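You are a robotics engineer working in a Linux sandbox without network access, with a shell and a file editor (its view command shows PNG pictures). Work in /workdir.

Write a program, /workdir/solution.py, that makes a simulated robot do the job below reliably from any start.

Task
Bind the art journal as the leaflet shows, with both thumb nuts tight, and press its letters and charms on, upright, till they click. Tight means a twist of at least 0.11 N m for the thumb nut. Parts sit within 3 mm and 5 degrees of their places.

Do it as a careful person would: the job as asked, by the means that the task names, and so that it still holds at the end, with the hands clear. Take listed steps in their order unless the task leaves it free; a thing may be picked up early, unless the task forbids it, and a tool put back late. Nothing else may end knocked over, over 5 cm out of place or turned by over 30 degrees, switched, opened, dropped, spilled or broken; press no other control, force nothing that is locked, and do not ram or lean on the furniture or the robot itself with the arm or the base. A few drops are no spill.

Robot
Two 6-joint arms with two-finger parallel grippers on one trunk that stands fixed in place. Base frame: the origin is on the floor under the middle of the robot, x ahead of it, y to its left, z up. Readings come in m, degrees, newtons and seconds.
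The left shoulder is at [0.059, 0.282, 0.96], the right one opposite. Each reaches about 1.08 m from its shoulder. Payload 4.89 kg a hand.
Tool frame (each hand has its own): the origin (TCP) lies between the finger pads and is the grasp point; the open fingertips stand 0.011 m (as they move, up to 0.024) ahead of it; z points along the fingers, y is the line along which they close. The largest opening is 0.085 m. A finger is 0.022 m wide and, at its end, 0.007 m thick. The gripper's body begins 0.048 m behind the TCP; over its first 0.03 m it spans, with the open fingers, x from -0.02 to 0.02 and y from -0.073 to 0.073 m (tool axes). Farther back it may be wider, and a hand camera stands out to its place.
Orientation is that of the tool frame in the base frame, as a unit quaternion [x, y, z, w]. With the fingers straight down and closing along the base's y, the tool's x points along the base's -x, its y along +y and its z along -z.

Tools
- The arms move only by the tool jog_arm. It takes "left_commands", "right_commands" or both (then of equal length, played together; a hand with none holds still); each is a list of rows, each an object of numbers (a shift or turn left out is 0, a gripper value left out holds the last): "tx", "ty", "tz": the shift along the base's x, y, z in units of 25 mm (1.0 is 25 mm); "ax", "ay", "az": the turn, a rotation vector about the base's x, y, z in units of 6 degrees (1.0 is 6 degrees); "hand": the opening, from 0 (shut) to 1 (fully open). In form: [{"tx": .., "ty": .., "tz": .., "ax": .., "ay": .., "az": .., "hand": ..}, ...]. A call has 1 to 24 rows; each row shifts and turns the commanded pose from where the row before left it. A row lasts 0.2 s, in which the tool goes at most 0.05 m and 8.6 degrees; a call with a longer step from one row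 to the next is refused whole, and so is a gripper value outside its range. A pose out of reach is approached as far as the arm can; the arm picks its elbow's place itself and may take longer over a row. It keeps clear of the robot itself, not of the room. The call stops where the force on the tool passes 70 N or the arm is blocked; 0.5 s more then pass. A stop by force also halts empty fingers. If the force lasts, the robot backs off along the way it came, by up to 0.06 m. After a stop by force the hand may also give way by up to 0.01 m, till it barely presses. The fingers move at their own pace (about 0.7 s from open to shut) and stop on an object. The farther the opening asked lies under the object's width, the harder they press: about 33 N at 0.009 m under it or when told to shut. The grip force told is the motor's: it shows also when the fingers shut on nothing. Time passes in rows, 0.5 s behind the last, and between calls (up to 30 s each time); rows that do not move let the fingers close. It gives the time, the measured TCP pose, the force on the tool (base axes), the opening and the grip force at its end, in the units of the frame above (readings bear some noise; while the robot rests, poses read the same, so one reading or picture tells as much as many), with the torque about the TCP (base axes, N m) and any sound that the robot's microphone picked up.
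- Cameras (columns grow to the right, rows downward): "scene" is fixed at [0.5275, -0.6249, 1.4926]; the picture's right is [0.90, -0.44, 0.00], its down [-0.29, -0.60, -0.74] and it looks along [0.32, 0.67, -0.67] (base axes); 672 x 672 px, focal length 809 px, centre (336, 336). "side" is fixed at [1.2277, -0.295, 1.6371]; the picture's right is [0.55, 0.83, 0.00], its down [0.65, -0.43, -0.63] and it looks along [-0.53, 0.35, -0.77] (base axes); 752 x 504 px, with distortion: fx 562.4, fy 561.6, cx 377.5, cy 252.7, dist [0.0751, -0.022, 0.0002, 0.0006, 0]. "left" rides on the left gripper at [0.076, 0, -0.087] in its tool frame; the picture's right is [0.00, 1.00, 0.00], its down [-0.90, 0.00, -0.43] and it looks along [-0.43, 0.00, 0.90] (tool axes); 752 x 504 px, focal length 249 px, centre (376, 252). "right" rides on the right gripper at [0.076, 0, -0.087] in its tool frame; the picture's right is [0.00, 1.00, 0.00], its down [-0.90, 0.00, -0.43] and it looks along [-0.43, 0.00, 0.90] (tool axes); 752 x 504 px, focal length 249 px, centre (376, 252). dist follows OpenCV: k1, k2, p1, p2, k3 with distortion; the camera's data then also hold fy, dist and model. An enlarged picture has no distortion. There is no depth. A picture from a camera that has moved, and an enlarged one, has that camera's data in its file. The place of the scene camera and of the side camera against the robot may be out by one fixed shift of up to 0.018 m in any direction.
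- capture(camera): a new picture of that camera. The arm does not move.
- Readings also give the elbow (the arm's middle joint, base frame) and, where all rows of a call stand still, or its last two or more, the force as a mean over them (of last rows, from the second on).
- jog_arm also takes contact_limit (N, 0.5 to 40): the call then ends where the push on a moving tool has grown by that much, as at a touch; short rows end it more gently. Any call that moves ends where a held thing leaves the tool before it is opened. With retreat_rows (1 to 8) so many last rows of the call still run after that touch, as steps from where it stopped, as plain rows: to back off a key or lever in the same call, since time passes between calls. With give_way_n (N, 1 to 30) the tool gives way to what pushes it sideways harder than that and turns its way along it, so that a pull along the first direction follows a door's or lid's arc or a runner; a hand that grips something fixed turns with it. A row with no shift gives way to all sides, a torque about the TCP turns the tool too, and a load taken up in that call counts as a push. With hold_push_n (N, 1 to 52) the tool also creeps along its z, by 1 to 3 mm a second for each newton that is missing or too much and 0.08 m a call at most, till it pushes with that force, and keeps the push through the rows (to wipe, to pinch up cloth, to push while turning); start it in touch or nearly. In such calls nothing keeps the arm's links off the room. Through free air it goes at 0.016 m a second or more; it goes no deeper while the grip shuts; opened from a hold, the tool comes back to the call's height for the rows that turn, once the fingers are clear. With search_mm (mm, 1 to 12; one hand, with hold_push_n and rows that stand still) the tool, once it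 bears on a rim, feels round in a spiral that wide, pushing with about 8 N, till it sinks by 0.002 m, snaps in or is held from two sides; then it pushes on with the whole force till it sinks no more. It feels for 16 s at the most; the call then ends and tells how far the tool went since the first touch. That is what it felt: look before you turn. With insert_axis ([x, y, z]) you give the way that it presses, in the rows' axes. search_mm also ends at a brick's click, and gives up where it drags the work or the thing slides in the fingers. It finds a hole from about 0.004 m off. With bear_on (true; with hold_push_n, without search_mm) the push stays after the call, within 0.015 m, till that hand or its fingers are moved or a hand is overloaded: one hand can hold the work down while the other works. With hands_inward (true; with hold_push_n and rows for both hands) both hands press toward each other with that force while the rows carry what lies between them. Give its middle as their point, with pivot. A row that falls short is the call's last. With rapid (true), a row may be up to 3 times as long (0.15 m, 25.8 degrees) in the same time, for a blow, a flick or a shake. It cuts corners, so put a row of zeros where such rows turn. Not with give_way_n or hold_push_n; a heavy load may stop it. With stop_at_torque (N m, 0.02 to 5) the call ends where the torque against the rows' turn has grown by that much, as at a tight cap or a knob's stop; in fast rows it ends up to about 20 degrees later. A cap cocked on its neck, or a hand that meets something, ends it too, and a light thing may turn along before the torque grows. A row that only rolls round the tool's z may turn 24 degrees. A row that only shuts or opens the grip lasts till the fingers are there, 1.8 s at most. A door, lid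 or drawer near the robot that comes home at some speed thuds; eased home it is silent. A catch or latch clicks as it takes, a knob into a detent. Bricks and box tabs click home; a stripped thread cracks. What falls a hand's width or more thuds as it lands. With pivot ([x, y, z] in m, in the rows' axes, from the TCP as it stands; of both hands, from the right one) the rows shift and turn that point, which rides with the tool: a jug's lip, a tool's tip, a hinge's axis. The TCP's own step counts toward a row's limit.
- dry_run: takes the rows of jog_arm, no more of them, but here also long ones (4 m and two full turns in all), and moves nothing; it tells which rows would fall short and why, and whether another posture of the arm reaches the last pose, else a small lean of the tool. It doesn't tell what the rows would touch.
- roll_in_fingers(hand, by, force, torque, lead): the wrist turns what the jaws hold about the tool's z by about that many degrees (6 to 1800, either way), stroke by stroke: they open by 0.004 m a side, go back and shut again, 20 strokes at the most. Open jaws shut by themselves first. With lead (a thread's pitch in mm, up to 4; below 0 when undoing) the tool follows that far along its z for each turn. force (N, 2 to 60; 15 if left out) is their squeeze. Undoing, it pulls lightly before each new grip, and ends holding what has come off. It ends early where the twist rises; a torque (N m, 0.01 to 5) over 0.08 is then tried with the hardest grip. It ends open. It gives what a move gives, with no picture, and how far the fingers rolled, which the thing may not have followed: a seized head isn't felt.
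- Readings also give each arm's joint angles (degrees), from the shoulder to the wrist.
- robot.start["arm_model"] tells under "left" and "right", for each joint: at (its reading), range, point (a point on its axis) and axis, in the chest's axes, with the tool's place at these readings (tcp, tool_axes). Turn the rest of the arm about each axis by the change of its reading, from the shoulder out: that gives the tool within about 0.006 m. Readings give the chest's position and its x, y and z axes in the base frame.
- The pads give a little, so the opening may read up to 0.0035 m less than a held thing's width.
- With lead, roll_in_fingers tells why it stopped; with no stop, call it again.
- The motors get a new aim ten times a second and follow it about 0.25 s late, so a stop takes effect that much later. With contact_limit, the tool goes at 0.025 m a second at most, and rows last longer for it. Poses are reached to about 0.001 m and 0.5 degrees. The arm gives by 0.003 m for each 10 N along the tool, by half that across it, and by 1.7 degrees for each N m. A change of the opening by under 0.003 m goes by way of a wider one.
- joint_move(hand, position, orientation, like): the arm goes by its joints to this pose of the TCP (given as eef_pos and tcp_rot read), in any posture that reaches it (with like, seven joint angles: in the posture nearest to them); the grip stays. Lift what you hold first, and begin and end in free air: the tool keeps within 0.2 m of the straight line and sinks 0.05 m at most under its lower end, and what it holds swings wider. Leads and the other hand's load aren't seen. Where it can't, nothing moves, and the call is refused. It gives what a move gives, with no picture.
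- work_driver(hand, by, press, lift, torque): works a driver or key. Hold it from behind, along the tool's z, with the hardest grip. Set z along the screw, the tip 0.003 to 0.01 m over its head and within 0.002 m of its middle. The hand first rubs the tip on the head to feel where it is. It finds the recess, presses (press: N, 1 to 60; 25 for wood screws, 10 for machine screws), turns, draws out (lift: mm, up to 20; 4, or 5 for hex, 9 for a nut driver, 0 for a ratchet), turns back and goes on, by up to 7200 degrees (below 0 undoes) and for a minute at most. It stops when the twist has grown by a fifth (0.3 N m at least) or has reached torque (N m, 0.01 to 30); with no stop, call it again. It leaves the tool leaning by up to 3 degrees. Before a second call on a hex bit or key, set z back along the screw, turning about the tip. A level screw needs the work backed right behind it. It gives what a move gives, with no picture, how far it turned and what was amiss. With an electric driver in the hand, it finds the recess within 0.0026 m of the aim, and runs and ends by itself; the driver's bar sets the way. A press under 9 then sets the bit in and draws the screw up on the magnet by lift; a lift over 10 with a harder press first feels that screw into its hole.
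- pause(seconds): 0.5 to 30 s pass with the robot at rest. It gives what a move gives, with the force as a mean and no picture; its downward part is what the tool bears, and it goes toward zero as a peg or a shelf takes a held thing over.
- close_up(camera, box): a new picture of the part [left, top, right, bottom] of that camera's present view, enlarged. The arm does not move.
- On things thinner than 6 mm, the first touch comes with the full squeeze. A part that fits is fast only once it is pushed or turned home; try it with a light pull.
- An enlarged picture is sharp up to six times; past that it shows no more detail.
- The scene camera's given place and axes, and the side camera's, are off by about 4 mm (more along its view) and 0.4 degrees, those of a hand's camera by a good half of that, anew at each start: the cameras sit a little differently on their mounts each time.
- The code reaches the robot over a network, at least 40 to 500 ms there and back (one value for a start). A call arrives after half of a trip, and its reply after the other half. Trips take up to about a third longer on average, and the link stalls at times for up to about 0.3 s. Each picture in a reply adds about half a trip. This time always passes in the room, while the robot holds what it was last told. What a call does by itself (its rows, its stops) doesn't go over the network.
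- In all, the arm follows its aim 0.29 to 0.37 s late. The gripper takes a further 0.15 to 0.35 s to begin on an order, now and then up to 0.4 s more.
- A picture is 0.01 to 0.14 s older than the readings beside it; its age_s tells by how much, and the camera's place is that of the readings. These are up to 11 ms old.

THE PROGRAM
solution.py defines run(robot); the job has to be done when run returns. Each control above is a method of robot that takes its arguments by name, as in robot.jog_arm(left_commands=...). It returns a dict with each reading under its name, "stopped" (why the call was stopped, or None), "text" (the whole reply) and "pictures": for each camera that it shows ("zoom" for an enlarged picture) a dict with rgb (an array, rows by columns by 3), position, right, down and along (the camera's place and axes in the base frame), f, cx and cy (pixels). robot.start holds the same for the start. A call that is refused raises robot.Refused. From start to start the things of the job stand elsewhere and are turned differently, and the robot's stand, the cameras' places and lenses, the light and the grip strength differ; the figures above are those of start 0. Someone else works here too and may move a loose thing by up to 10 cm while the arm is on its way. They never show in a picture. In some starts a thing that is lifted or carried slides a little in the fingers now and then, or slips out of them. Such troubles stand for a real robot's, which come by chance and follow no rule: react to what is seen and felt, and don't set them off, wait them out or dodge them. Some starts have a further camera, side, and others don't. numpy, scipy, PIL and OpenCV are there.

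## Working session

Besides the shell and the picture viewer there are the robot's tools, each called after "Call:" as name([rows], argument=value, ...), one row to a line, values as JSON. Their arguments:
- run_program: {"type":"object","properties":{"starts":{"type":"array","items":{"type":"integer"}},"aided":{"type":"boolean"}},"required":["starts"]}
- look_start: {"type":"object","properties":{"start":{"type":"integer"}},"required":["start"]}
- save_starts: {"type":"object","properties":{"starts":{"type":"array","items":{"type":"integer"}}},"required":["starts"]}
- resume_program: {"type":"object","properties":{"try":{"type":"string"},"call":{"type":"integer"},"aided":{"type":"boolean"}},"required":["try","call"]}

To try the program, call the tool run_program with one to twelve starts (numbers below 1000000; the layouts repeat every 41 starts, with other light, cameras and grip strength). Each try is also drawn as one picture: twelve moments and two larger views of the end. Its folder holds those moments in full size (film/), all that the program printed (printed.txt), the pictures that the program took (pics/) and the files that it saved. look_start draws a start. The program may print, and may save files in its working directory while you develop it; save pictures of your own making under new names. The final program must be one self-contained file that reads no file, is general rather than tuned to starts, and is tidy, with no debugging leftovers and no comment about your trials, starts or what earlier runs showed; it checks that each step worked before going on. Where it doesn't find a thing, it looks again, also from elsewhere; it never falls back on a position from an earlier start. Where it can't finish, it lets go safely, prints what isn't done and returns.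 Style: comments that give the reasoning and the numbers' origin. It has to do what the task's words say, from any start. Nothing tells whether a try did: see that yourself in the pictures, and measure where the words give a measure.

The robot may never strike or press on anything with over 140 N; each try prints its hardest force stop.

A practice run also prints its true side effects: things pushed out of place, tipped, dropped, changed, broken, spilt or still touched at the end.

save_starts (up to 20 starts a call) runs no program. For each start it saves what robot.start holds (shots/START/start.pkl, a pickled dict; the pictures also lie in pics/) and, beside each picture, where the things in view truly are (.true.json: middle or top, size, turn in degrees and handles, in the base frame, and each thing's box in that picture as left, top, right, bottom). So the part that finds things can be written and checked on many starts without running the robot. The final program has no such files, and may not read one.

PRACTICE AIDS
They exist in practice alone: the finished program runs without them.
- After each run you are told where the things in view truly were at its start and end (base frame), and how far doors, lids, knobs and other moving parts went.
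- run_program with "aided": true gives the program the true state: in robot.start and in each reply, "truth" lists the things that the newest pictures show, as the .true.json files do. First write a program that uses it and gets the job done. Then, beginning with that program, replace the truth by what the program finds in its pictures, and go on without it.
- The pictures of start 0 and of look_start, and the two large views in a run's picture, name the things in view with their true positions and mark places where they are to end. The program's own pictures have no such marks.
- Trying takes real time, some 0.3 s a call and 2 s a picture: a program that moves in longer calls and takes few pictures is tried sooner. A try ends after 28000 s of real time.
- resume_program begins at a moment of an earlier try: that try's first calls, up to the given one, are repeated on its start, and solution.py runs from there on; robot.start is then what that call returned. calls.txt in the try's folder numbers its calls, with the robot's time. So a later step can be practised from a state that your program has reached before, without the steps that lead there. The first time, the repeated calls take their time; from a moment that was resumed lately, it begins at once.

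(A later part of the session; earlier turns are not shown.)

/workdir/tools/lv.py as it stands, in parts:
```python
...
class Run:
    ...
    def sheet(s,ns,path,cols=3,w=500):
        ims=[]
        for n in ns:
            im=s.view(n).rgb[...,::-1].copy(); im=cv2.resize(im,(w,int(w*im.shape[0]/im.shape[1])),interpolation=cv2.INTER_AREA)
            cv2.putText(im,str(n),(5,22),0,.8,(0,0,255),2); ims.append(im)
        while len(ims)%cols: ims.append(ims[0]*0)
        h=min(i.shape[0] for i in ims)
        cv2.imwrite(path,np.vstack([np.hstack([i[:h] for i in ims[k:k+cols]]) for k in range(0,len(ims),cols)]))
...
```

```bash
cd /workdir; cat tools/lv.py | head -50; grep -n "===== screw_nut" -A60 runs/021_start4/log.txt | grep -v "STOP stopped in row 2 (left hand): it sank" | cut -c5-150 | sed -n '1,200p' | grep -v "load \[\|aligned\|confirm\|picked\|stock\|   " | head -90
```

```text
"""load a run's V.pkl; rebuild views and bench state"""
import sys,pickle,cv2,numpy as np
sys.path[:0]=['/workdir','/workdir/tools']
import sol
from sol import *
KINDS={k.name:k for k in SMALL_KINDS+SHEETS}
class Run:
    def __init__(s,name):
        s.d=pickle.load(open(f'/workdir/runs/{name}/V.pkl','rb')); s.V=s.d['views']
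    def view(s,n):
        d=s.V[n]; v=View.__new__(View)
        v.rgb=cv2.imdecode(d['jpg'],1); v.f=d['f']; v.centre=d['centre']; v.pose=v.stated=d['pose']; v.tool=d['tool']; v.hands=d['hands']; v.arm=d['who']
        v.smooth=cv2.GaussianBlur(v.rgb,(0,0),0.7); v.n=n
        return v
    def snap(s,n): return s.d['end'] if n is None else s.V[n]['snap']
    def bench(s,n):
        sn=s.snap(n); b=Bench(sn['frame']); b.stack_top=sn['stack_top']; b.on_top=list(sn['on_top']); b.rack_unseen=sn['rack_unseen']
        b.loose=[Part(KINDS[k],p,a,m) for k,p,a,m in sn['loose']]; b.fitted=[Part(KINDS[k],p) for k,p in sn['fitted']]
        return b
    def truth(s,n,name=''):
        fr=s.d['end']['frame']
        return [(t['name'],(fr.local(t['centre'])*1000).round(1).tolist(),t.get('yaw'),t.get('tilt')) for t in s.V[n]['truth'] if name in t['name']]
    def sheet(s,ns,path,cols=3,w=500):
        ims=[]
        for n in ns:
            im=s.view(n).rgb[...,::-1].copy(); im=cv2.resize(im,(w,int(w*im.shape[0]/im.shape[1])),interpolation=cv2.INTER_AREA)
            cv2.putText(im,str(n),(5,22),0,.8,(0,0,255),2); ims.append(im)
        while len(ims)%cols: ims.append(ims[0]*0)
        h=min(i.shape[0] for i in ims)
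        cv2.imwrite(path,np.vstack([np.hstack([i[:h] for i in ims[k:k+cols]]) for k in range(0,len(ims),cols)]))
def pd(b,p): return f"{p.kind.name} {b.place_of(p.pose.p).round(1)} y{p.pose.yaw:.1f} t{p.pose.tilt:.1f} s{p.support:.2f} m{p.merit:.2f}"
  522.2 ===== screw_nut [array([-40,  44])] real 1171
  538.8  touch l p[-40.5  44.2 108.2] F[1.4, -1.0, 0.4] T[0.08, 0.01, 0.01] w17.3/39.8 short [ 0.7  0.  -3.4]
  556.1  push 2 True l p[-39.4  47.1 107. ] F[-9.9, -3.8, 8.9] T[-0.25, 0.23, 0.02] w17.3/39.6 yaw 7
  557.9 push 5 True l p[-38.9  46.9 107. ] F[-11.5, -0.6, 4.5] T[0.0, 0.15, 0.02] w17.3/40.1 yaw -33
  560.0 strokes lean 0 155 -180
  569.4 push 15 True l p[-40.4  43.9 104. ] F[-2.1, 1.0, 3.0] T[-0.01, 0.03, 0.01] w17.1/40.0 yaw -180
  579.4 push 15 True l p[-39.8  44.4 104.1] F[-0.2, 0.2, -0.1] T[0.02, 0.02, 0.02] w18.4/40.6 yaw -180
  589.4 push 15 True l p[-39.7  44.2 104.2] F[1.3, 0.1, -0.1] T[0.0, -0.01, 0.0] w17.2/39.8 yaw -180
  599.5 push 15 True l p[-39.4  43.9 103.5] F[0.6, -1.0, 0.9] T[0.0, -0.01, 0.02] w18.4/39.3 yaw -180
  609.7 push 15 True l p[-40.3  43.5 104.2] F[0.3, 0.7, 1.9] T[-0.02, 0.03, 0.01] w17.7/39.8 yaw -180
  625.5 push 42 True l p[-40.3  44.1 103.5] F[-0.2, 0.8, 2.3] T[0.01, -0.03, 0.06] w18.2/39.7 yaw -180
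  645.1 STOP stopped in row 16 (left hand): the torque grew by the amount asked; the commanded pose is now the measured one
  662.8 resists True l p[-39.9  44.1 104.4] F[-0.4, -0.2, 0.1] T[0.01, 0.01, 0.22] w17.9/39.4 yaw 147.6
  672.4 touch l p[-40.3  44.  112.4] F[-0.7, 0.8, 0.5] T[0.0, 0.02, 0.01] w0.0/32.0 short [ 0.3  0.  -4. ]
  673.3 pat -0.0
  673.3 ===== screw_nut [array([40, 44])] real 1684
  690.0  touch l p[ 38.8  43.9 111.7] F[-0.4, -0.1, 0.6] T[-0.01, 0.03, 0.03] w18.4/39.5 short [ 0.1  0.  -7. ]
  698.0  push 2 False l p[ 38.6  43.1 108.1] F[-0.5, -0.1, 1.0] T[-0.02, -0.04, 0.01] w18.9/39.0 yaw -1
  706.7  touch l p[ 38.5  43.  110.5] F[-0.9, 0.5, 0.5] T[-0.01, 0.02, -0.01] w18.9/40.3 short [ 0.2  0.1 -6.1]
  720.6  touch l p[ 38.5  43.7 111. ] F[-0.2, -0.1, 1.9] T[-0.04, 0.0, 0.04] w18.9/39.9 short [ 0.1  0.1 -7.1]
  731.6  push 2 False l p[ 37.1  43.6 107.6] F[-1.5, -1.0, 0.8] T[-0.01, 0.0, 0.03] w18.2/39.8 yaw -1
  737.0  touch l p[ 37.5  43.6 110. ] F[-1.8, -1.3, 0.3] T[-0.01, 0.03, -0.01] w18.2/39.9 short [ 0.2  0.1 -7.4]
  741.8  push 2 False l p[ 36.1  43.8 107.1] F[0.2, -0.5, -0.1] T[0.02, 0.01, -0.01] w18.2/39.9 yaw -1
  743.2  MISHAP the thumb nut does not go on [40.  44.  89.5] view 72 l p[ 35.8  43.8 114.4] F[-0.5, 0.9, -0.1] T[-0.02, -0.02, 0.01] w18.2/39.7 r
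  744.3 set_down thumb nut
  749.3  touch l p[-12.7 119.3  26.6] F[-0.5, -0.2, 2.4] T[-0.01, 0.0, -0.02] w18.2/39.9 short [ 0.5 -0.3 -3.4]
  787.5  touch l p[ 41.7  44.1 110.2] F[0.8, -0.5, 0.8] T[-0.02, -0.01, -0.01] w17.1/39.8 short [ 0.1 -0.1 -7. ]
  796.3  push 2 False l p[ 40.9  43.9 106.6] F[-3.1, 0.3, 0.9] T[0.02, 0.01, -0.02] w17.1/40.2 yaw 2
  806.0  touch l p[ 42.2  44.  109.6] F[-0.7, 0.8, 0.4] T[-0.05, 0.01, -0.01] w17.1/39.8 short [-0.2  0.  -7.5]
  816.5  push 2 False l p[ 40.7  43.8 106.6] F[-1.2, 0.9, 0.8] T[0.02, -0.03, 0.01] w17.1/39.8 yaw 2
  822.8  touch l p[ 40.8  43.5 109.1] F[-0.8, 0.3, 0.1] T[0.0, 0.03, -0.01] w17.1/40.6 short [ 0.2  0.2 -7.1]
  827.8  push 2 False l p[ 38.9  44.3 106.4] F[0.9, -1.0, 0.4] T[0.0, -0.01, 0.0] w17.1/39.7 yaw 2
  834.4  touch l p[ 40.7  44.2 109.4] F[-0.3, 0.5, 1.1] T[0.0, 0.01, -0.02] w17.1/39.5 short [-0.2 -0.3 -7.1]
  842.5  push 2 False l p[ 39.8  43.7 106.1] F[-1.5, 0.6, 1.4] T[0.02, -0.05, -0.03] w17.1/39.2 yaw 2
  843.8  MISHAP the thumb nut does not go on [40.  44.  89.5] view 85 l p[ 40.4  43.9 112.6] F[-1.5, 0.2, 0.3] T[0.01, -0.02, 0.0] w17.1/40.2 r p[
  844.9 set_down thumb nut
  850.5  touch l p[-28.6 310.6  25.5] F[0.3, 0.4, 0.2] T[-0.01, 0.03, 0.01] w17.1/40.0 short [-0.9 -0.5 -3.4]
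```

```bash
cd /workdir; awk '$1>620 && $1<675' runs/021_start4/log.txt | cut -c1-150; echo ...; awk '$1>880' runs/021_start4/log.txt | grep -v "aligned\|confirm\|picked\|push 15\|stock\|it sank" | cut -c1-165 | head -80; python3 - <<'E'
import sys; sys.path[:0]=['/workdir/tools']
from lv import *
r=Run('021_start3'); r.sheet([130,131,132,124],'/tmp/a.png',2,700)
E
```

```text
  625.5 push 42 True l p[-40.3  44.1 103.5] F[-0.2, 0.8, 2.3] T[0.01, -0.03, 0.06] w18.2/39.7 yaw -180
  638.8 resists False l p[-40.   44.1 104.8] F[0.0, -0.5, 2.0] T[0.01, 0.03, 0.05] w17.9/39.7 yaw 148.0
  645.1 STOP stopped in row 16 (left hand): the torque grew by the amount asked; the commanded pose is now the measured one
  645.1 push 41 False l p[-40.   44.2 104.5] F[-0.1, -0.4, 0.6] T[-0.01, -0.02, 0.03] w17.5/39.9 yaw 29
  651.9 resists False l p[-40.   44.2 104.5] F[-0.1, 0.2, 1.1] T[-0.02, 0.0, 0.15] w17.5/39.7 yaw 22.3
  662.8 resists True l p[-39.9  44.1 104.4] F[-0.4, -0.2, 0.1] T[0.01, 0.01, 0.22] w17.9/39.4 yaw 147.6
  672.4 touch l p[-40.3  44.  112.4] F[-0.7, 0.8, 0.5] T[0.0, 0.02, 0.01] w0.0/32.0 short [ 0.3  0.  -4. ]
  673.3 pat -0.0
  673.3 ===== screw_nut [array([40, 44])] real 1684
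  673.3 pick thumb nut [-112.4  -53.7    2.4] y80.5 t41.6 s0.74 m0.81 | err[0.7 0.1 1.1] ty219 tt39 -> l D c21 yaw1 lean40 o26 in[-0.  -0.  20.6]
...
  883.1  touch l p[ 40.6  44.1 107.6] F[-0.6, -0.2, 0.7] T[0.08, 0.02, 0.0] w17.1/40.0 short [ 0.   0.2 -3.6]
  888.1  push 2 False l p[ 39.7  44.5 107.7] F[0.7, -1.2, 0.2] T[0.1, -0.06, 0.04] w17.1/39.8 yaw -4
  893.0  load [91, 92] moved 0.8 [ 0.3 -0.1 -0.5] [ 0.   1.4 -0. ] thumb nut [38.4 44.4 95.4] y89.6 t1.0 s0.78 m0.57 | err[-1.6  0.2  1.1] ty245 tt1
  896.6  touch l p[ 40.4  44.5 110.1] F[-0.1, 0.2, -0.7] T[-0.01, 0.01, -0.02] w17.1/40.3 short [ 0.3  0.  -6.6]
  901.9  push 2 False l p[ 38.6  44.8 107.5] F[-0.6, -0.6, -0.8] T[0.04, -0.08, -0.03] w17.1/39.9 yaw -3
  905.9  load [93, 94] moved 0.5 [ 0.   0.  -0.1] [-0.   2.1  0. ] thumb nut [39.9 44.4 95.6] y90.2 t2.2 s0.78 m0.55 | err[-1.1  0.3  1.4] ty245 tt1
  909.7  touch l p[ 39.2  44.5 110. ] F[-0.3, 0.4, -0.4] T[0.0, -0.03, 0.02] w17.1/40.0 short [ 0.4  0.  -6.4]
  915.5  push 2 False l p[ 37.8  44.9 107.5] F[0.5, -1.2, 0.6] T[-0.02, -0.07, -0.01] w17.1/40.3 yaw -4
  918.2  load [95, 96] moved 2.6 [-1.4  0.1  1.7] [-0.4  0.4  4.1] thumb nut [41.4 44.3 94.2] y86.2 t1.0 s0.67 m0.70 | err[ 0.4  0.2 -0.1] ty244 tt0
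  923.6  touch l p[ 38.7  44.7 107.6] F[-0.2, -0.5, -0.4] T[0.13, 0.05, 0.02] w17.1/39.3 short [ 0.1  0.2 -3.5]
  923.6 felt on [40.1 44.2 87.1] mouth [40.  44.  89.5]
  925.4 push 5 True l p[ 39.3  45.2 107.2] F[-0.7, -0.6, 4.1] T[0.18, -0.16, 0.01] w17.1/39.5 yaw -40
  927.1 strokes lean 0 155 -180
  995.8 push 42 True l p[ 40.2  44.1 103.6] F[-0.2, -1.3, 0.6] T[0.01, -0.03, -0.02] w18.5/40.2 yaw -180
 1009.5 resists False l p[ 39.3  44.2 104.2] F[-0.2, 0.6, 0.3] T[0.03, 0.03, 0.02] w17.5/39.8 yaw 147.2
 1010.8 STOP stopped in row 4 (left hand): the torque grew by the amount asked; the commanded pose is now the measured one
 1010.8 push 41 False l p[ 39.4  44.3 104. ] F[0.0, 0.2, 0.2] T[-0.02, -0.02, -0.11] w17.5/39.6 yaw 134
 1013.6 resists True l p[ 39.5  44.3 104. ] F[-0.2, 0.4, -0.1] T[0.02, -0.01, 0.27] w17.9/39.3 yaw 132.4
 1022.8 touch l p[ 39.9  43.8 112.6] F[0.0, -0.9, 1.0] T[-0.05, 0.01, 0.0] w0.1/28.6 short [ 0.1  0.2 -4.2]
 1023.8 pat 0.2
 1023.8 ===== tighten [array([-40,  44])] real 2589
 1023.8 strokes lean 0 155 -180
 1032.3 resists True l p[-40.2  44.4 104.2] F[0.9, 2.2, 0.2] T[0.01, -0.02, 0.34] w18.0/40.0 yaw 154.3
 1034.9 ===== g [] real 2608
 1042.3 cover front cover [-1.3 -0.5 68.3] y-0.7 t0.2 s1.00 m1.00 | err[-0.3  0.3 -2. ] ty-1 tt1
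 1042.3 ===== press_ornament ['letter D', -50, 10] real 2616
 1042.3 pick letter D [-40.7 181.1   5. ] y-170.4 t0.0 s0.94 m0.67 | err[ 32.3 277.9  -0.3] ty10 tt0 -> l D c9 yaw-80 lean0 o32 in[ 0.  0. 21.]
 1061.0  load [100] moved 0.6 [-0.3 -0.1  0.3] [ 0.   1.2 -0. ] letter D [-50.3  10.1  83.9] y-0.6 t1.6 s0.95 m0.29 | err[ 22.8 106.9  78.7] ty10 tt0
 1064.7  HEARD snap
 1064.7  touch l p[-51.2  10.2  96.5] F[-0.7, 0.1, -1.8] T[-0.05, -0.01, 0.0] w22.0/39.6 short [-0.3 -0.2 -2.2]
 1064.7 felt on [-51.1  10.6  75. ] mouth [-51.2  10.1  79.2]
 1067.7 ===== press_ornament ['letter A', -50, -12] real 2665
 1067.7 pick letter A [-30.5 470.3  -4. ] y-46.2 t0.0 s0.90 m0.45 | err[ 0.2  0.2 -0.2] ty-45 tt0 -> l D c12 yaw44 lean0 o32 in[-3.  0. 21.]
 1084.7  load [102] moved 1.0 [-0.5 -0.   0.5] [ 0.   1.5 -0. ] letter A [-50.5 -11.2  85.8] y-0.6 t2.0 s0.95 m0.26 | err[-0.5  0.6 -1.4] ty0 tt1
 1088.3  HEARD snap
 1088.3  touch l p[-51.6 -14.8  95.9] F[-0.2, -0.5, 1.1] T[-0.07, 0.01, 0.01] w22.1/39.5 short [-0.1 -0.4 -1.8]
 1088.3 felt on [-51.5 -11.3  74.7] mouth [-51.5 -11.9  79.3]
 1091.2 ===== press_ornament ['letter D', -50, -34] real 2714
 1091.2 pick letter D [-73.1 -97.    6.2] y10.1 t0.0 s0.76 m0.63 | err[ 0.  -0.2  0.9] ty10 tt0 -> l D c15 yaw-80 lean0 o32 in[ 3.  0. 21.]
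 1107.0  load [104] moved 0.7 [ 0.4 -0.   0.1] [-0.  -1.4  0.1] letter D [-52.1 -33.1  86. ] y-0.9 t1.8 s0.73 m0.54 | err[0.  0.7 0.7] ty-1 tt1
 1110.6  HEARD snap
 1110.6  touch l p[-52.2 -38.4  97.6] F[1.2, 0.5, 0.7] T[-0.1, 0.01, -0.01] w22.1/40.4 short [-0.1  0.1 -4.1]
 1110.6 felt on [-52.1 -34.1  76.9] mouth [-51.8 -33.9  79.3]
 1113.5 ===== press_ornament ['books charm', 54, -31] real 2763
 1113.5 pick books charm [ 26.4 160.3   5. ] y0.1 t0.0 s0.87 m0.53 -> l D c1 yaw0 lean0 o36 in[ 0.   0.  20.8]
 1129.0  load [106] moved 0.6 [-0.1  0.3 -0.4] [ 0.  -0.6 -0. ] books charm [ 52.3 -31.1  86.8] y-0.8 t0.6 s0.84 m0.46
 1132.7  HEARD snap
 1132.7  touch l p[ 53.2 -32.4  96.6] F[0.2, 0.3, 0.5] T[-0.03, -0.01, 0.02] w25.9/40.2 short [-0.4  0.1 -2.5]
 1132.7 felt on [ 52.8 -32.1  75.7] mouth [ 52.3 -32.2  79.5]
 1135.6 ===== press_ornament ['heart charm', 54, 8] real 2802
 1135.6 pick heart charm [-95.6 176.1   5. ] y-36.4 t0.0 s0.90 m0.65 -> l D c3 yaw15 lean0 o32 in[ 0. -0. 21.]
 1149.7  load [108] moved 0.4 [-0.2  0.1  0.3] [-0.  0.  0.] heart charm [53.4  6.  85.1] y-1.0 t0.4 s0.68 m0.52
 1154.7  HEARD snap
 1154.7  touch l p[52.9  7.2 96.1] F[-1.3, 1.1, -1.4] T[-0.04, 0.01, -0.01] w22.1/39.8 short [ 0.5  0.  -1.7]
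 1154.7 felt on [52.6  7.1 74.9] mouth [52.8  6.8 79.3]
 1157.4 ===== press_ornament ['bear charm', 4, -12] real 2838
 1157.4 pick bear charm [ 73.6 214.9   5. ] y-0.6 t0.0 s0.85 m0.49 -> l D c2 yaw-1 lean0 o50 in[ 0.   0.  19.3]
 1172.2  load [110] moved 1.1 [-0.3 -0.   0.8] [-0.3  0.4 -0.3] bear charm [  3.2 -12.7  84.5] y-0.4 t0.3 s0.68 m0.53
 1176.1  HEARD snap
 1176.1  touch l p[  1.3 -12.1  93.7] F[-0.8, 0.6, -0.4] T[0.01, 0.1, 0.01] w40.0/40.0 short [ 0.  -0.2 -1. ]
 1176.1 felt on [  1.8 -12.4  74.7] mouth [  2.5 -12.6  79.3]
 1179.0 ===== inspect [] real 2869
 1182.9 sheet 111 letter D [-51.5   9.9  75.8] y-1.0 t1.8 s0.85 m0.43 | err[ 0.5 21.7  0.6] ty0 tt1
 1182.9 sheet 111 letter A [-51.8 -11.8  75.7] y-0.1 t0.9 s0.89 m0.50 | err[0.3 0.  0.5] ty0 tt1
 1182.9 sheet 111 letter D [-51.8 -34.   76.2] y-0.6 t0.8 s0.91 m0.47 | err[ 0.2 -0.2 -0.1] ty-1 tt1
 1182.9 sheet 111 books charm [ 52.4 -31.5  76. ] y-0.4 t1.0 s0.86 m0.54
 1182.9 sheet 111 heart charm [52.4  7.4 75.2] y0.6 t1.3 s0.80 m0.56
 1182.9 sheet 111 bear charm [  1.7 -12.1  75.6] y-0.3 t1.1 s0.75 m0.46
 1189.0 END real 2884 cpu 90
```

View /tmp/a.png

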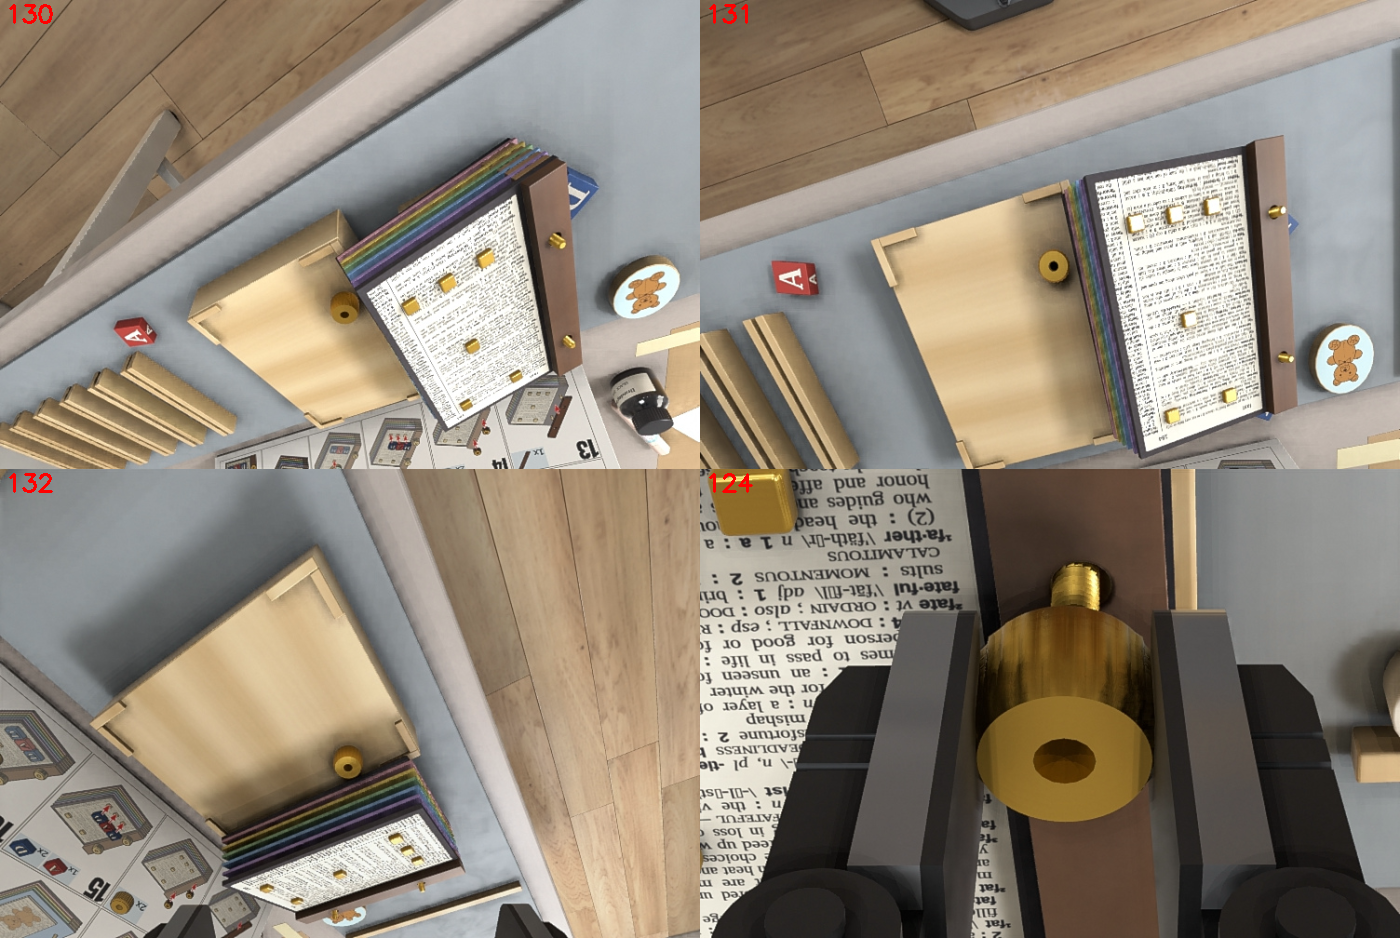

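```bash
cd /workdir; f(){ awk -v a=$2 -v b=$3 '$1>=a && $1<=b' runs/021_start$1/log.txt | grep -v "aligned\|it sank" | sed 's/ T\[[^]]*\]//g; s/ r p\[.*//' | cut -c1-170; }; grep -n "MISHAP\|=====" runs/021_start19/log.txt | cut -c1-90 | head -32; t=$(grep "MISHAP the green" runs/021_start19/log.txt | awk '{print int($1)}'); f 19 $((t-12)) $((t+75))
```

```text
19:  106.2 ===== bind_sheet ['pink page'] real 204
28:  141.7 ===== lay_strip ['spacer strip'] real 294
38:  176.5 ===== bind_sheet ['yellow page'] real 366
47:  214.0 ===== lay_strip ['spacer strip'] real 462
57:  248.5 ===== bind_sheet ['green page'] real 541
61:  264.8  MISHAP the green page slipped out of the fingers [  -0.4 -160.6  192.9] view 3
72:  303.3 ===== lay_strip ['spacer strip'] real 695
82:  337.4 ===== bind_sheet ['blue page'] real 774
91:  371.7 ===== lay_strip ['spacer strip'] real 863
102:  411.0 ===== bind_sheet ['purple page'] real 958
111:  442.7 ===== lay_strip ['spacer strip'] real 1036
113:  450.0  MISHAP the spacer strip is not where it was seen [-47.8  87.2   7.1] view 53 
133:  516.5 ===== bind_sheet ['front cover'] real 1165
142:  548.6 ===== lay_strip ['spine bar'] real 1220
156:  590.8  MISHAP the fingers do not get round the spine bar [-15.6 -96.1   3.5] view 70
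173:  659.0 MISHAP the spine bar stands on a post [ 0. 44. 79.] view 80 l p[ 0.7 44.2 96.7
187:  707.9 ===== screw_nut [array([-40,  44])] real 1468
223:  936.5 ===== screw_nut [array([40, 44])] real 2357
228:  949.2  MISHAP the thumb nut slipped out of the fingers [-13.7 124.5 114.8] view 89 l
262: 1168.1 ===== tighten [array([-40,  44])] real 3099
268: 1191.8 ===== g [] real 3161
270: 1196.5 ===== press_ornament ['letter D', -50, 10] real 3168
279: 1219.3 ===== press_ornament ['letter A', -50, -12] real 3201
298: 1299.0 ===== press_ornament ['letter D', -50, -34] real 3309
307: 1324.0 ===== press_ornament ['books charm', 54, -31] real 3345
316: 1353.5 ===== press_ornament ['heart charm', 54, 8] real 3385
333: 1410.0 ===== press_ornament ['bear charm', 4, -12] real 3457
342: 1431.7 ===== inspect [] real 3487
  256.0  confirm 35 green page [  -0.  -160.5   54. ] y-0.6 t90.0 s0.41 m0.44 | err[-0.2 -3.4 -0.1] ty180 tt92
  264.8  STOP stopped in row 5 (right hand): the held thing left the tool; the commanded pose is now the measured one
  264.8  MISHAP the green page slipped out of the fingers [  -0.4 -160.6  192.9] view 35 l p[-378.4  439.3  269.8] F[1.1, 0.5, -0.2] w0.0/19.4
  272.8 search_sheet green page [36, 37, 38] ['green page [ -53.3 -159.4   53.8] y0.1 t90.4 s0.61 m0.42 | err[ 0.5 -2.3 -0.3] ty180 tt91[[1.0, -0.0, -0.0], [0.0, -0.01, 1
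  272.8 stock views [36, 37, 38] missing []
  272.8 pick green page [ -53.3 -159.4   53.8] y0.1 t90.4 s0.61 m0.42 | err[ 0.5 -2.3 -0.3] ty180 tt91 -> r D c0 yaw0 lean74 o22 in[ 9.8 -2.  77.1]
  278.6  confirm 38 green page [ -53.3 -159.4   53.8] y0.1 t90.4 s0.61 m0.42 | err[ 0.5 -2.3 -0.3] ty180 tt91
  287.1 picked
  295.0  load [39] moved 1.3 [-0.3 -0.6 -0.3] [ 0.3 -0.3 -0.1] green page [-0.4 -0.2 90. ] y-0.7 t0.1 s0.81 m0.48 | err[-0.4 -0.1 -2.2] ty-1 tt0
  298.8 threaded [ 0.3 -0.2 80.1]
  300.3 lowered [ 0.1 -0.3 64.4]
  303.3 sheet 40 green page [-1.7 -0.1 47.9] y-0.9 t0.3 s0.87 m0.45 | err[ 0.2  0.  -2.3] ty-1 tt0
  303.3 ===== lay_strip ['spacer strip'] real 695
  303.3 pick spacer strip [ 88.  260.3  10.2] y91.4 t3.4 s0.87 m0.81 | err[ 0.   0.4 -1. ] ty91 tt3 -> l D c12 yaw-89 lean0 o28 in[ 0.   0.  22.3]
  311.9  confirm 41 spacer strip [ 88.  260.1  10.2] y91.5 t3.4 s0.97 m0.60 | err[-0.1  0.2 -1. ] ty91 tt3
  318.8 picked l p[ 88.2 260.6  58.2] F[0.0, -0.1, 0.1] w17.9/24.0
  323.2  load [42] moved 0.4 [-0.1  0.2  0. ] [-0.   0.2  0.1] spacer strip [-0.  43.9 90.6] y-179.8 t0.3 s0.88 m0.52 | err[-0.1  0.  -0.5] ty180 tt0
  327.1 threaded [-0.6 44.4 79.1]
  329.0 lowered [-0.6 44.3 57.2]
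  329.0 load [43] moved 0.5 [0.  0.1 0.3] [-0.  -0.2  0. ] spacer strip [-0.7 44.3 57. ] y-179.9 t0.1 s0.87 m0.54 | err[ 0.3  0.5 -1.2] ty180 tt0
  337.4 pat -0.9
  337.4 ===== bind_sheet ['blue page'] real 774
  337.4 pick blue page [   0.9 -385.1   53.3] y0.7 t90.2 s0.52 m0.32 | err[ 0.7 -2.9 -0.9] ty180 tt92 -> r D c0 yaw0 lean74 o22 in[ 9.8 -2.  77.1]
```

```bash
cd /workdir; f(){ awk -v a=$2 -v b=$3 '$1>=a && $1<=b' runs/021_start$1/log.txt | grep -v "aligned\|it sank" | sed 's/ T\[[^]]*\]//g; s/ r p\[.*//' | cut -c1-170; }; f 19 442 480; echo; f 19 548 708
```

```text
  442.7 sheet 52 purple page [-1.8  0.2 60.4] y-1.1 t0.2 s0.83 m0.49 | err[ 0.1  0.4 -2.8] ty-1 tt0
  442.7 ===== lay_strip ['spacer strip'] real 1036
  442.7 pick spacer strip [-47.8  87.2   7.1] y9.9 t40.3 s0.98 m0.76 | err[0.1 1.4 1. ] ty203 tt31 -> l restage c127 yaw10 lean0 o27 in[-60.    0.1  18.3]
  450.0  MISHAP the spacer strip is not where it was seen [-47.8  87.2   7.1] view 53 l p[-107.1   76.6   70.4] F[0.4, -0.5, 0.2] w26.6/0.1
  459.8 stock views [54, 55, 56] missing []
  459.8     spacer strip [-48.2  86.    6.3] y23.3 t31.9 s0.93 m0.75 | err[-0.3  0.1  0.2] ty203 tt31
  459.8 pick spacer strip [-48.2  86.    6.3] y23.3 t31.9 s0.93 m0.75 | err[-0.3  0.1  0.2] ty203 tt31 -> l restage c122 yaw23 lean0 o28 in[60.  -0.  18.4]
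  464.9  confirm 57 spacer strip [-48.1  86.2   6.3] y23.3 t31.9 s0.98 m0.64 | err[-0.2  0.4  0.2] ty203 tt31
  471.9 picked l p[  6.6 109.5  48.5] F[0.2, 1.4, -1.0] w17.5/24.1
  471.9 set_down spacer strip
  477.3  touch l p[ 39.3 313.   26.4] F[0.3, 0.3, 1.5] w17.5/24.1 short [ 0.2  0.  -2.5]

  548.6 sheet 65 front cover [-1.1  0.  66.9] y-1.0 t0.5 s0.80 m0.50 | err[-0.1  0.2 -3.2] ty-1 tt0
  548.6 ===== lay_strip ['spine bar'] real 1220
  548.6 free_up spine bar [ 16.8 -96.2   3.5] y1.6 t0.0 s0.84 m0.73 | err[-0.3 -0.1  0.4] ty2 tt0
  548.6  drag spine bar [ 16.8 -96.2   3.5] y1.6 t0.0 s0.84 m0.73 | err[-0.3 -0.1  0.4] ty2 tt0
  561.4   confirm 66 spine bar [ 16.9 -96.3   3.5] y1.7 t0.0 s0.93 m0.70 | err[-0.3 -0.2  0.4] ty2 tt0
  564.7   touch l p[-38.2 -97.   30.8] F[0.5, 0.3, 0.8] w0.0/18.1 short [ 0.1 -0.9 -4.4]
  566.6   push 5 True l p[-38.3 -97.   30.8] F[-2.1, -0.6, 4.4] w0.0/14.3 yaw 92
  569.7   push 11 True l p[-53.1 -97.1  30.9] F[3.5, 1.2, 5.8] w0.0/13.8 yaw 92
  571.2   push 3 True l p[-76.1 -97.   30.9] F[3.2, -0.3, 7.3] w0.0/13.6 yaw 92
  572.5  dragged to [-18.2 -96.2   3.5]
  581.4  stock views [67, 68, 69] missing []
  581.4      spine bar [-17.1 -96.5   3.5] y1.7 t0.0 s0.67 m0.65 | err[-6.2 -0.4  0.4] ty2 tt0
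  581.4 pick spine bar [-17.1 -96.5   3.5] y1.7 t0.0 s0.67 m0.65 | err[-6.2 -0.4  0.4] ty2 tt0 -> l restage c108 yaw2 lean10 o28 in[-60.    0.   33.6]
  585.8  confirm 70 spine bar [-15.6 -96.1   3.5] y1.7 t0.0 s0.53 m0.42 | err[-4.8  0.   0.4] ty2 tt0
  589.3  touch l p[ -81.  -100.1   30.3] F[0.7, -1.8, 0.7] w27.9/0.1 short [ 0.4  2.  -4.1]
  590.8  MISHAP the fingers do not get round the spine bar [-15.6 -96.1   3.5] view 70 l p[-90.  -99.2  73.7] F[0.6, -0.7, -0.4] w27.9/0.1
  598.8 stock views [71, 72, 73] missing []
  598.8     spine bar [-10.9 -96.4   3.5] y1.7 t0.0 s0.95 m0.86 | err[-0.  -0.2  0.4] ty2 tt0
  598.8 pick spine bar [-10.9 -96.4   3.5] y1.7 t0.0 s0.95 m0.86 | err[-0.  -0.2  0.4] ty2 tt0 -> l restage c159 yaw-178 lean15 o28 in[60.  0. 40.]
  609.6  confirm 74 spine bar [-10.9 -96.8   3.5] y1.7 t0.0 s0.92 m0.62 | err[-0.1 -0.6  0.4] ty2 tt0
  616.5 picked l p[-79.6 -99.2  51.8] F[-1.2, -0.3, 0.9] w18.2/24.0
  616.5 set_down spine bar
  631.2 set at [-20.  310.    3.5] l p[ 54.6 309.8  79.9] F[0.3, 0.1, -0.2] w28.0/0.0 lean 10
  639.2 stock views [75, 76, 77] missing []
  639.2 pick spine bar [-20.2 310.3   3.5] y179.7 t0.0 s0.92 m0.79 | err[-0.2  0.4  0.4] ty180 tt0 -> l D c0 yaw-0 lean0 o28 in[ 0.   0.  21.2]
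  643.5  confirm 78 spine bar [-20.3 310.3   3.5] y179.6 t0.0 s0.97 m0.65 | err[-0.3  0.4  0.4] ty180 tt0
  650.3 picked l p[-20.4 311.4  50. ] F[0.7, 0.1, -1.3] w18.1/23.9
  653.8  load [79] moved 0.4 [0.  0.1 0.3] [-0.  -0.  -0.2] spine bar [ 0.4 44.  93.9] y-179.9 t0.2 s0.97 m0.55 | err[ 0.3  0.1 -0.3] ty180 tt0
  657.6 threaded [ 0.4 44.  79.5]
  659.0 lowered [ 0.4 44.3 74.8]
  659.0 load [80] moved 5.7 [-0.   0.5 -2.5] [-3.5  2.2  0.3] spine bar [ 0.4 44.8 77.3] y179.8 t4.2 s0.83 m0.53 | err[0.3 1.  2.1] ty180 tt0
  659.0 MISHAP the spine bar stands on a post [ 0. 44. 79.] view 80 l p[ 0.7 44.2 96.7] F[0.2, -0.2, -0.9] w18.1/23.6
  661.5 set_down spine bar
  667.4  touch l p[-20.2 310.8  25.5] F[1.1, -0.1, 0.3] w18.1/23.5 short [-0.4 -0.3 -3. ]
  670.8 set at [-20.  310.    3.5] l p[-21.6 314.4  70.7] F[-0.4, 0.7, -0.2] w28.2/0.1 lean 4
  679.5 stock views [81, 82, 83] missing []
  679.5 pick spine bar [-19.9 309.4   3.5] y-179.5 t0.0 s0.96 m0.79 | err[ 0.1 -0.5  0.4] ty181 tt0 -> l D c0 yaw1 lean0 o28 in[ 0.   0.  21.2]
  684.5  confirm 84 spine bar [-19.9 309.7   3.5] y-179.4 t0.0 s0.98 m0.66 | err[ 0.1 -0.1  0.4] ty181 tt0
  691.5 picked l p[-19.8 309.9  49.8] F[0.4, 0.2, -0.4] w17.8/23.5
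  694.9  load [85] moved 0.8 [-0.1  0.1  0.3] [-0.   0.4 -0. ] spine bar [ 0.8 43.8 92.4] y179.9 t0.5 s0.98 m0.56 | err[-0.3 -0.1 -0.7] ty180 tt0
  698.7 threaded [-0.  44.5 80.2]
  700.0 lowered [-0.  44.7 75.2]
  700.0 load [86] moved 1.0 [ 0.   0.1 -0.3] [-0.   0.4  0.1] spine bar [-0.1 44.9 75.6] y179.8 t1.0 s0.96 m0.49 | err[-0.1 -0.  -0.6] ty180 tt0
  707.9 pat -1.3
  707.9 ===== screw_nut [array([-40,  44])] real 1468
  707.9 pick thumb nut [-33.2 214.8   6. ] y-23.4 t0.0 s0.79 m0.73 | err[-0.3 -0.1 -0.1] ty0 tt0 -> l D c0 yaw0 lean0 o26 in[ 0.   0.  20.3]
```

```bash
cd /workdir; f(){ awk -v a=$2 -v b=$3 '$1>=a && $1<=b' runs/021_start$1/log.txt | grep -v "aligned\|it sank\|threaded\|lowered\|picked\|load \[" | sed 's/ T\[[^]]*\]//g; s/ r p\[.*//' | cut -c1-160; }; grep -n "MISHAP\|drag\|free_up" runs/021_start3/log.txt | cut -c1-130 | head -12;  f 3 470 730 | head -70
```

```text
106:  398.2 free_up spacer strip [-114.5  108.9   -6.8] y90.3 t0.0 s0.84 m0.76 | err[ 0.3 -0.4 -0.1] ty90 tt0
107:  398.2  drag spacer strip [-114.5  108.9   -6.8] y90.3 t0.0 s0.84 m0.76 | err[ 0.3 -0.4 -0.1] ty90 tt0
113:  429.7  dragged to [-114.5  408.9   -6.8]
116:  438.9 free_up spacer strip [-115.4  151.8   -6.8] y88.9 t0.0 s0.92 m0.59 | err[-0.7 -0.5 -0.1] ty89 tt0
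117:  438.9  drag spacer strip [-115.4  151.8   -6.8] y88.9 t0.0 s0.92 m0.59 | err[-0.7 -0.5 -0.1] ty89 tt0
123:  462.3  dragged to [-115.4  371.8   -6.8]
126:  471.3 free_up spacer strip [-115.5  179.5   -6.8] y88.7 t0.0 s0.95 m0.75 | err[ 0.2  0.2 -0.1] ty89 tt0
127:  471.3  drag spacer strip [-115.5  179.5   -6.8] y88.7 t0.0 s0.95 m0.75 | err[ 0.2  0.2 -0.1] ty89 tt0
133:  494.9  dragged to [-115.5  399.5   -6.8]
136:  503.9 free_up spacer strip [-116.   215.2   -6.8] y88.4 t0.0 s0.94 m0.77 | err[-0.3 -0.1 -0.1] ty88 tt0
137:  503.9  drag spacer strip [-116.   215.2   -6.8] y88.4 t0.0 s0.94 m0.77 | err[-0.3 -0.1 -0.1] ty88 tt0
143:  524.7  dragged to [-116.   365.2   -6.8]
  471.3  stock views [51, 52, 53] missing []
  471.3      spacer strip [-115.5  179.5   -6.8] y88.7 t0.0 s0.95 m0.75 | err[ 0.2  0.2 -0.1] ty89 tt0
  471.3 free_up spacer strip [-115.5  179.5   -6.8] y88.7 t0.0 s0.95 m0.75 | err[ 0.2  0.2 -0.1] ty89 tt0
  471.3  drag spacer strip [-115.5  179.5   -6.8] y88.7 t0.0 s0.95 m0.75 | err[ 0.2  0.2 -0.1] ty89 tt0
  481.0   confirm 54 spacer strip [-115.6  179.4   -6.8] y88.7 t0.0 s0.97 m0.58 | err[ 0.2  0.1 -0.1] ty89 tt0
  483.9   touch l p[-117.8  236.3   19.9] F[0.3, -0.1, 0.1] w0.0/35.1 short [-0.4 -0.4 -4. ]
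  485.7   push 5 True l p[-117.7  236.3   19.8] F[-1.0, 0.3, 4.1] w0.0/34.5 yaw 89
  488.7   push 11 True l p[-117.3  252.3   19.9] F[-0.2, -2.8, 7.0] w0.0/34.8 yaw 89
  493.7   push 21 True l p[-116.8  459.2   15.9] F[0.2, -5.2, 7.1] w0.0/34.5 yaw 89
  494.9  dragged to [-115.5  399.5   -6.8]
  503.9  stock views [55, 56, 57] missing []
  503.9      spacer strip [-116.   215.2   -6.8] y88.4 t0.0 s0.94 m0.77 | err[-0.3 -0.1 -0.1] ty88 tt0
  503.9 free_up spacer strip [-116.   215.2   -6.8] y88.4 t0.0 s0.94 m0.77 | err[-0.3 -0.1 -0.1] ty88 tt0
  503.9  drag spacer strip [-116.   215.2   -6.8] y88.4 t0.0 s0.94 m0.77 | err[-0.3 -0.1 -0.1] ty88 tt0
  512.4   confirm 58 spacer strip [-115.7  215.2   -6.8] y88.5 t0.0 s0.95 m0.58 | err[-0.  -0.1 -0.1] ty88 tt0
  515.1   touch l p[-117.2  270.8   20. ] F[-0.2, 0.9, 1.7] w0.1/33.8 short [-0.9  0.7 -4.1]
  516.9   push 5 True l p[-117.2  270.8   19.9] F[-0.4, 0.6, 4.5] w0.1/33.6 yaw 88
  519.9   push 11 True l p[-116.8  286.3   20. ] F[0.0, -3.5, 6.2] w0.1/33.6 yaw 88
  523.5   push 14 True l p[-116.5  424.1   15.8] F[-0.5, -4.2, 6.6] w0.1/34.0 yaw 88
  524.7  dragged to [-116.   365.2   -6.8]
  533.7  stock views [59, 60, 61] missing []
  533.7      spacer strip [-113.3  259.2   -6.8] y89.3 t0.0 s0.94 m0.83 | err[-0.6 -0.1 -0.1] ty89 tt0
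  533.7 free_up spacer strip [-113.3  259.2   -6.8] y89.3 t0.0 s0.94 m0.83 | err[-0.6 -0.1 -0.1] ty89 tt0
  533.7  drag spacer strip [-113.3  259.2   -6.8] y89.3 t0.0 s0.94 m0.83 | err[-0.6 -0.1 -0.1] ty89 tt0
  542.9   confirm 62 spacer strip [-113.   259.3   -6.8] y89.3 t0.0 s1.00 m0.70 | err[-0.3 -0.  -0.1] ty89 tt0
  545.9   touch l p[-120.2  316.3   19.7] F[0.4, -0.1, 2.0] w0.0/31.4 short [-0.2 -0.  -3.6]
  547.7   push 5 True l p[-119.8  316.2   19.5] F[-3.8, 0.3, 7.5] w0.0/31.4 yaw 89
  550.7   push 11 True l p[-120.   331.8   19.9] F[-1.1, -1.8, 7.2] w0.0/30.9 yaw 89
  554.3   push 14 True l p[-118.   469.8   15.8] F[-0.7, -3.6, 7.3] w0.0/31.5 yaw 89
  555.5  dragged to [-113.3  409.2   -6.8]
  564.5  stock views [63, 64, 65] missing []
  564.5      spacer strip [-113.3  287.4   -6.8] y89.0 t0.0 s0.95 m0.81 | err[-0.6  0.1 -0.1] ty89 tt0
  564.5 free_up spacer strip [-113.3  287.4   -6.8] y89.0 t0.0 s0.95 m0.81 | err[-0.6  0.1 -0.1] ty89 tt0
  564.5  drag spacer strip [-113.3  287.4   -6.8] y89.0 t0.0 s0.95 m0.81 | err[-0.6  0.1 -0.1] ty89 tt0
  573.0   confirm 66 spacer strip [-113.   287.7   -6.8] y89.0 t0.0 s0.99 m0.71 | err[-0.4  0.4 -0.1] ty89 tt0
  576.0   touch l p[-120.   344.2   19.7] F[-0.4, -0.6, 0.7] w0.0/34.5 short [-0.2  0.1 -3.6]
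  577.8   push 5 True l p[-119.8  344.1   19.6] F[-2.6, 1.5, 5.3] w0.0/35.1 yaw 89
  580.8   push 11 True l p[-118.7  359.5   19.6] F[-1.1, -2.7, 6.4] w0.0/34.2 yaw 89
  583.4   push 9 True l p[-117.7  447.1   15.7] F[1.0, -4.1, 7.3] w0.0/33.8 yaw 89
  584.5  dragged to [-113.3  387.4   -6.8]
  593.6  stock views [67, 68, 69] missing []
  593.6      spacer strip [-112.9  323.5   -6.8] y89.3 t0.0 s0.95 m0.83 | err[-0.2  0.2 -0.1] ty89 tt0
  593.6 free_up spacer strip [-112.9  323.5   -6.8] y89.3 t0.0 s0.95 m0.83 | err[-0.2  0.2 -0.1] ty89 tt0
  593.6  drag spacer strip [-112.9  323.5   -6.8] y89.3 t0.0 s0.95 m0.83 | err[-0.2  0.2 -0.1] ty89 tt0
  601.4   confirm 70 spacer strip [-112.8  323.6   -6.8] y89.3 t0.0 s1.00 m0.70 | err[-0.1  0.2 -0.1] ty89 tt0
  604.4   touch l p[-119.5  379.8   19.4] F[0.6, -0.8, 1.2] w0.1/31.3 short [-0.7 -0.1 -3.5]
  606.2   push 5 True l p[-119.1  379.7   19.3] F[-0.8, -1.1, 5.0] w0.1/31.0 yaw 90
  609.2   push 11 True l p[-118.5  395.5   19.3] F[0.9, -2.3, 6.3] w0.1/31.2 yaw 90
  611.0   push 5 True l p[-118.3  443.4   18.7] F[-0.1, -1.8, 6.4] w0.1/30.9 yaw 90
  612.1  dragged to [-112.9  383.5   -6.8]
  621.2  stock views [71, 72, 73] missing []
  621.2      spacer strip [-113.3  386.5   -7.2] y86.2 t0.0 s0.61 m0.57 | err[ 1.3 14.2 -0.6] ty86 tt0
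  621.2 pick spacer strip [-113.3  386.5   -7.2] y86.2 t0.0 s0.61 m0.57 | err[ 1.3 14.2 -0.6] ty86 tt0 -> l restage c110 yaw86 lean0 o28 in[60.  0. 23.]
  625.8  confirm 74 spacer strip [-113.4  386.5   -7.2] y86.1 t0.0 s0.55 m0.41 | err[ 1.3 14.2 -0.6] ty86 tt0
  632.5 set_down spacer strip
  635.5  STOP stopped in row 9 (left hand): the held thing left the tool; the commanded pose is now the measured one
  635.5  MISHAP the spacer strip slipped out of the fingers [-85.5 355.6  59.9] view 74 l p[-47.2 401.9  83.1] F[-0.1, -0.3, -0.4] w0.2/30.3
  644.9 stock views [75, 76, 77] missing []
  644.9     letter D [-23.9 177.1   5. ] y38.6 t0.0 s0.85 m0.60 | err[-0.1 -0.2 -0.3] ty40 tt0
  644.9     thumb nut [-30.7 215.5   6. ] y101.7 t0.0 s0.74 m0.71 | err[-0.   0.2 -0.3] ty0 tt0
  644.9     spacer strip [-122.   383.2   -6.8] y83.8 t0.0 s0.81 m0.75 | err[-0.4 -0.1 -0.1] ty84 tt0
  644.9 pick spacer strip [-122.   383.2   -6.8] y83.8 t0.0 s0.81 m0.75 | err[-0.4 -0.1 -0.1] ty84 tt0 -> l D c52 yaw84 lean6 o23 in[-18.    0.   23.1]
  649.0  confirm 78 spacer strip [-121.8  383.4   -6.8] y83.9 t0.0 s0.88 m0.61 | err[-0.2  0.1 -0.1] ty84 tt0
  657.8  MISHAP the spacer strip did not come up with the jaws [-121.8  383.4   -6.8] view 78 l p[-132.1  366.8   64.4] F[0.5, -0.2, 0.2] w22.7/0.1
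  668.0 stock views [79, 80, 81] missing []
  668.0     spacer strip [-116.4  382.9   -6.8] y81.5 t0.0 s0.86 m0.79 | err[-0.8 -0.4 -0.1] ty82 tt0
  668.0 pick spacer strip [-116.4  382.9   -6.8] y81.5 t0.0 s0.86 m0.79 | err[-0.8 -0.4 -0.1] ty82 tt0 -> l restage c103 yaw81 lean0 o28 in[60.   0.  22.5]
  672.3  confirm 82 spacer strip [-115.8  383.    -6.8] y81.4 t0.0 s0.82 m0.57 | err[-0.2 -0.3 -0.1] ty82 tt0
  678.8 set_down spacer strip
  684.9  touch l p[ 40.3 340.1  25.2] F[0.0, -0.2, 0.9] w18.1/42.6 short [-0.4 -0.1 -2.8]
```

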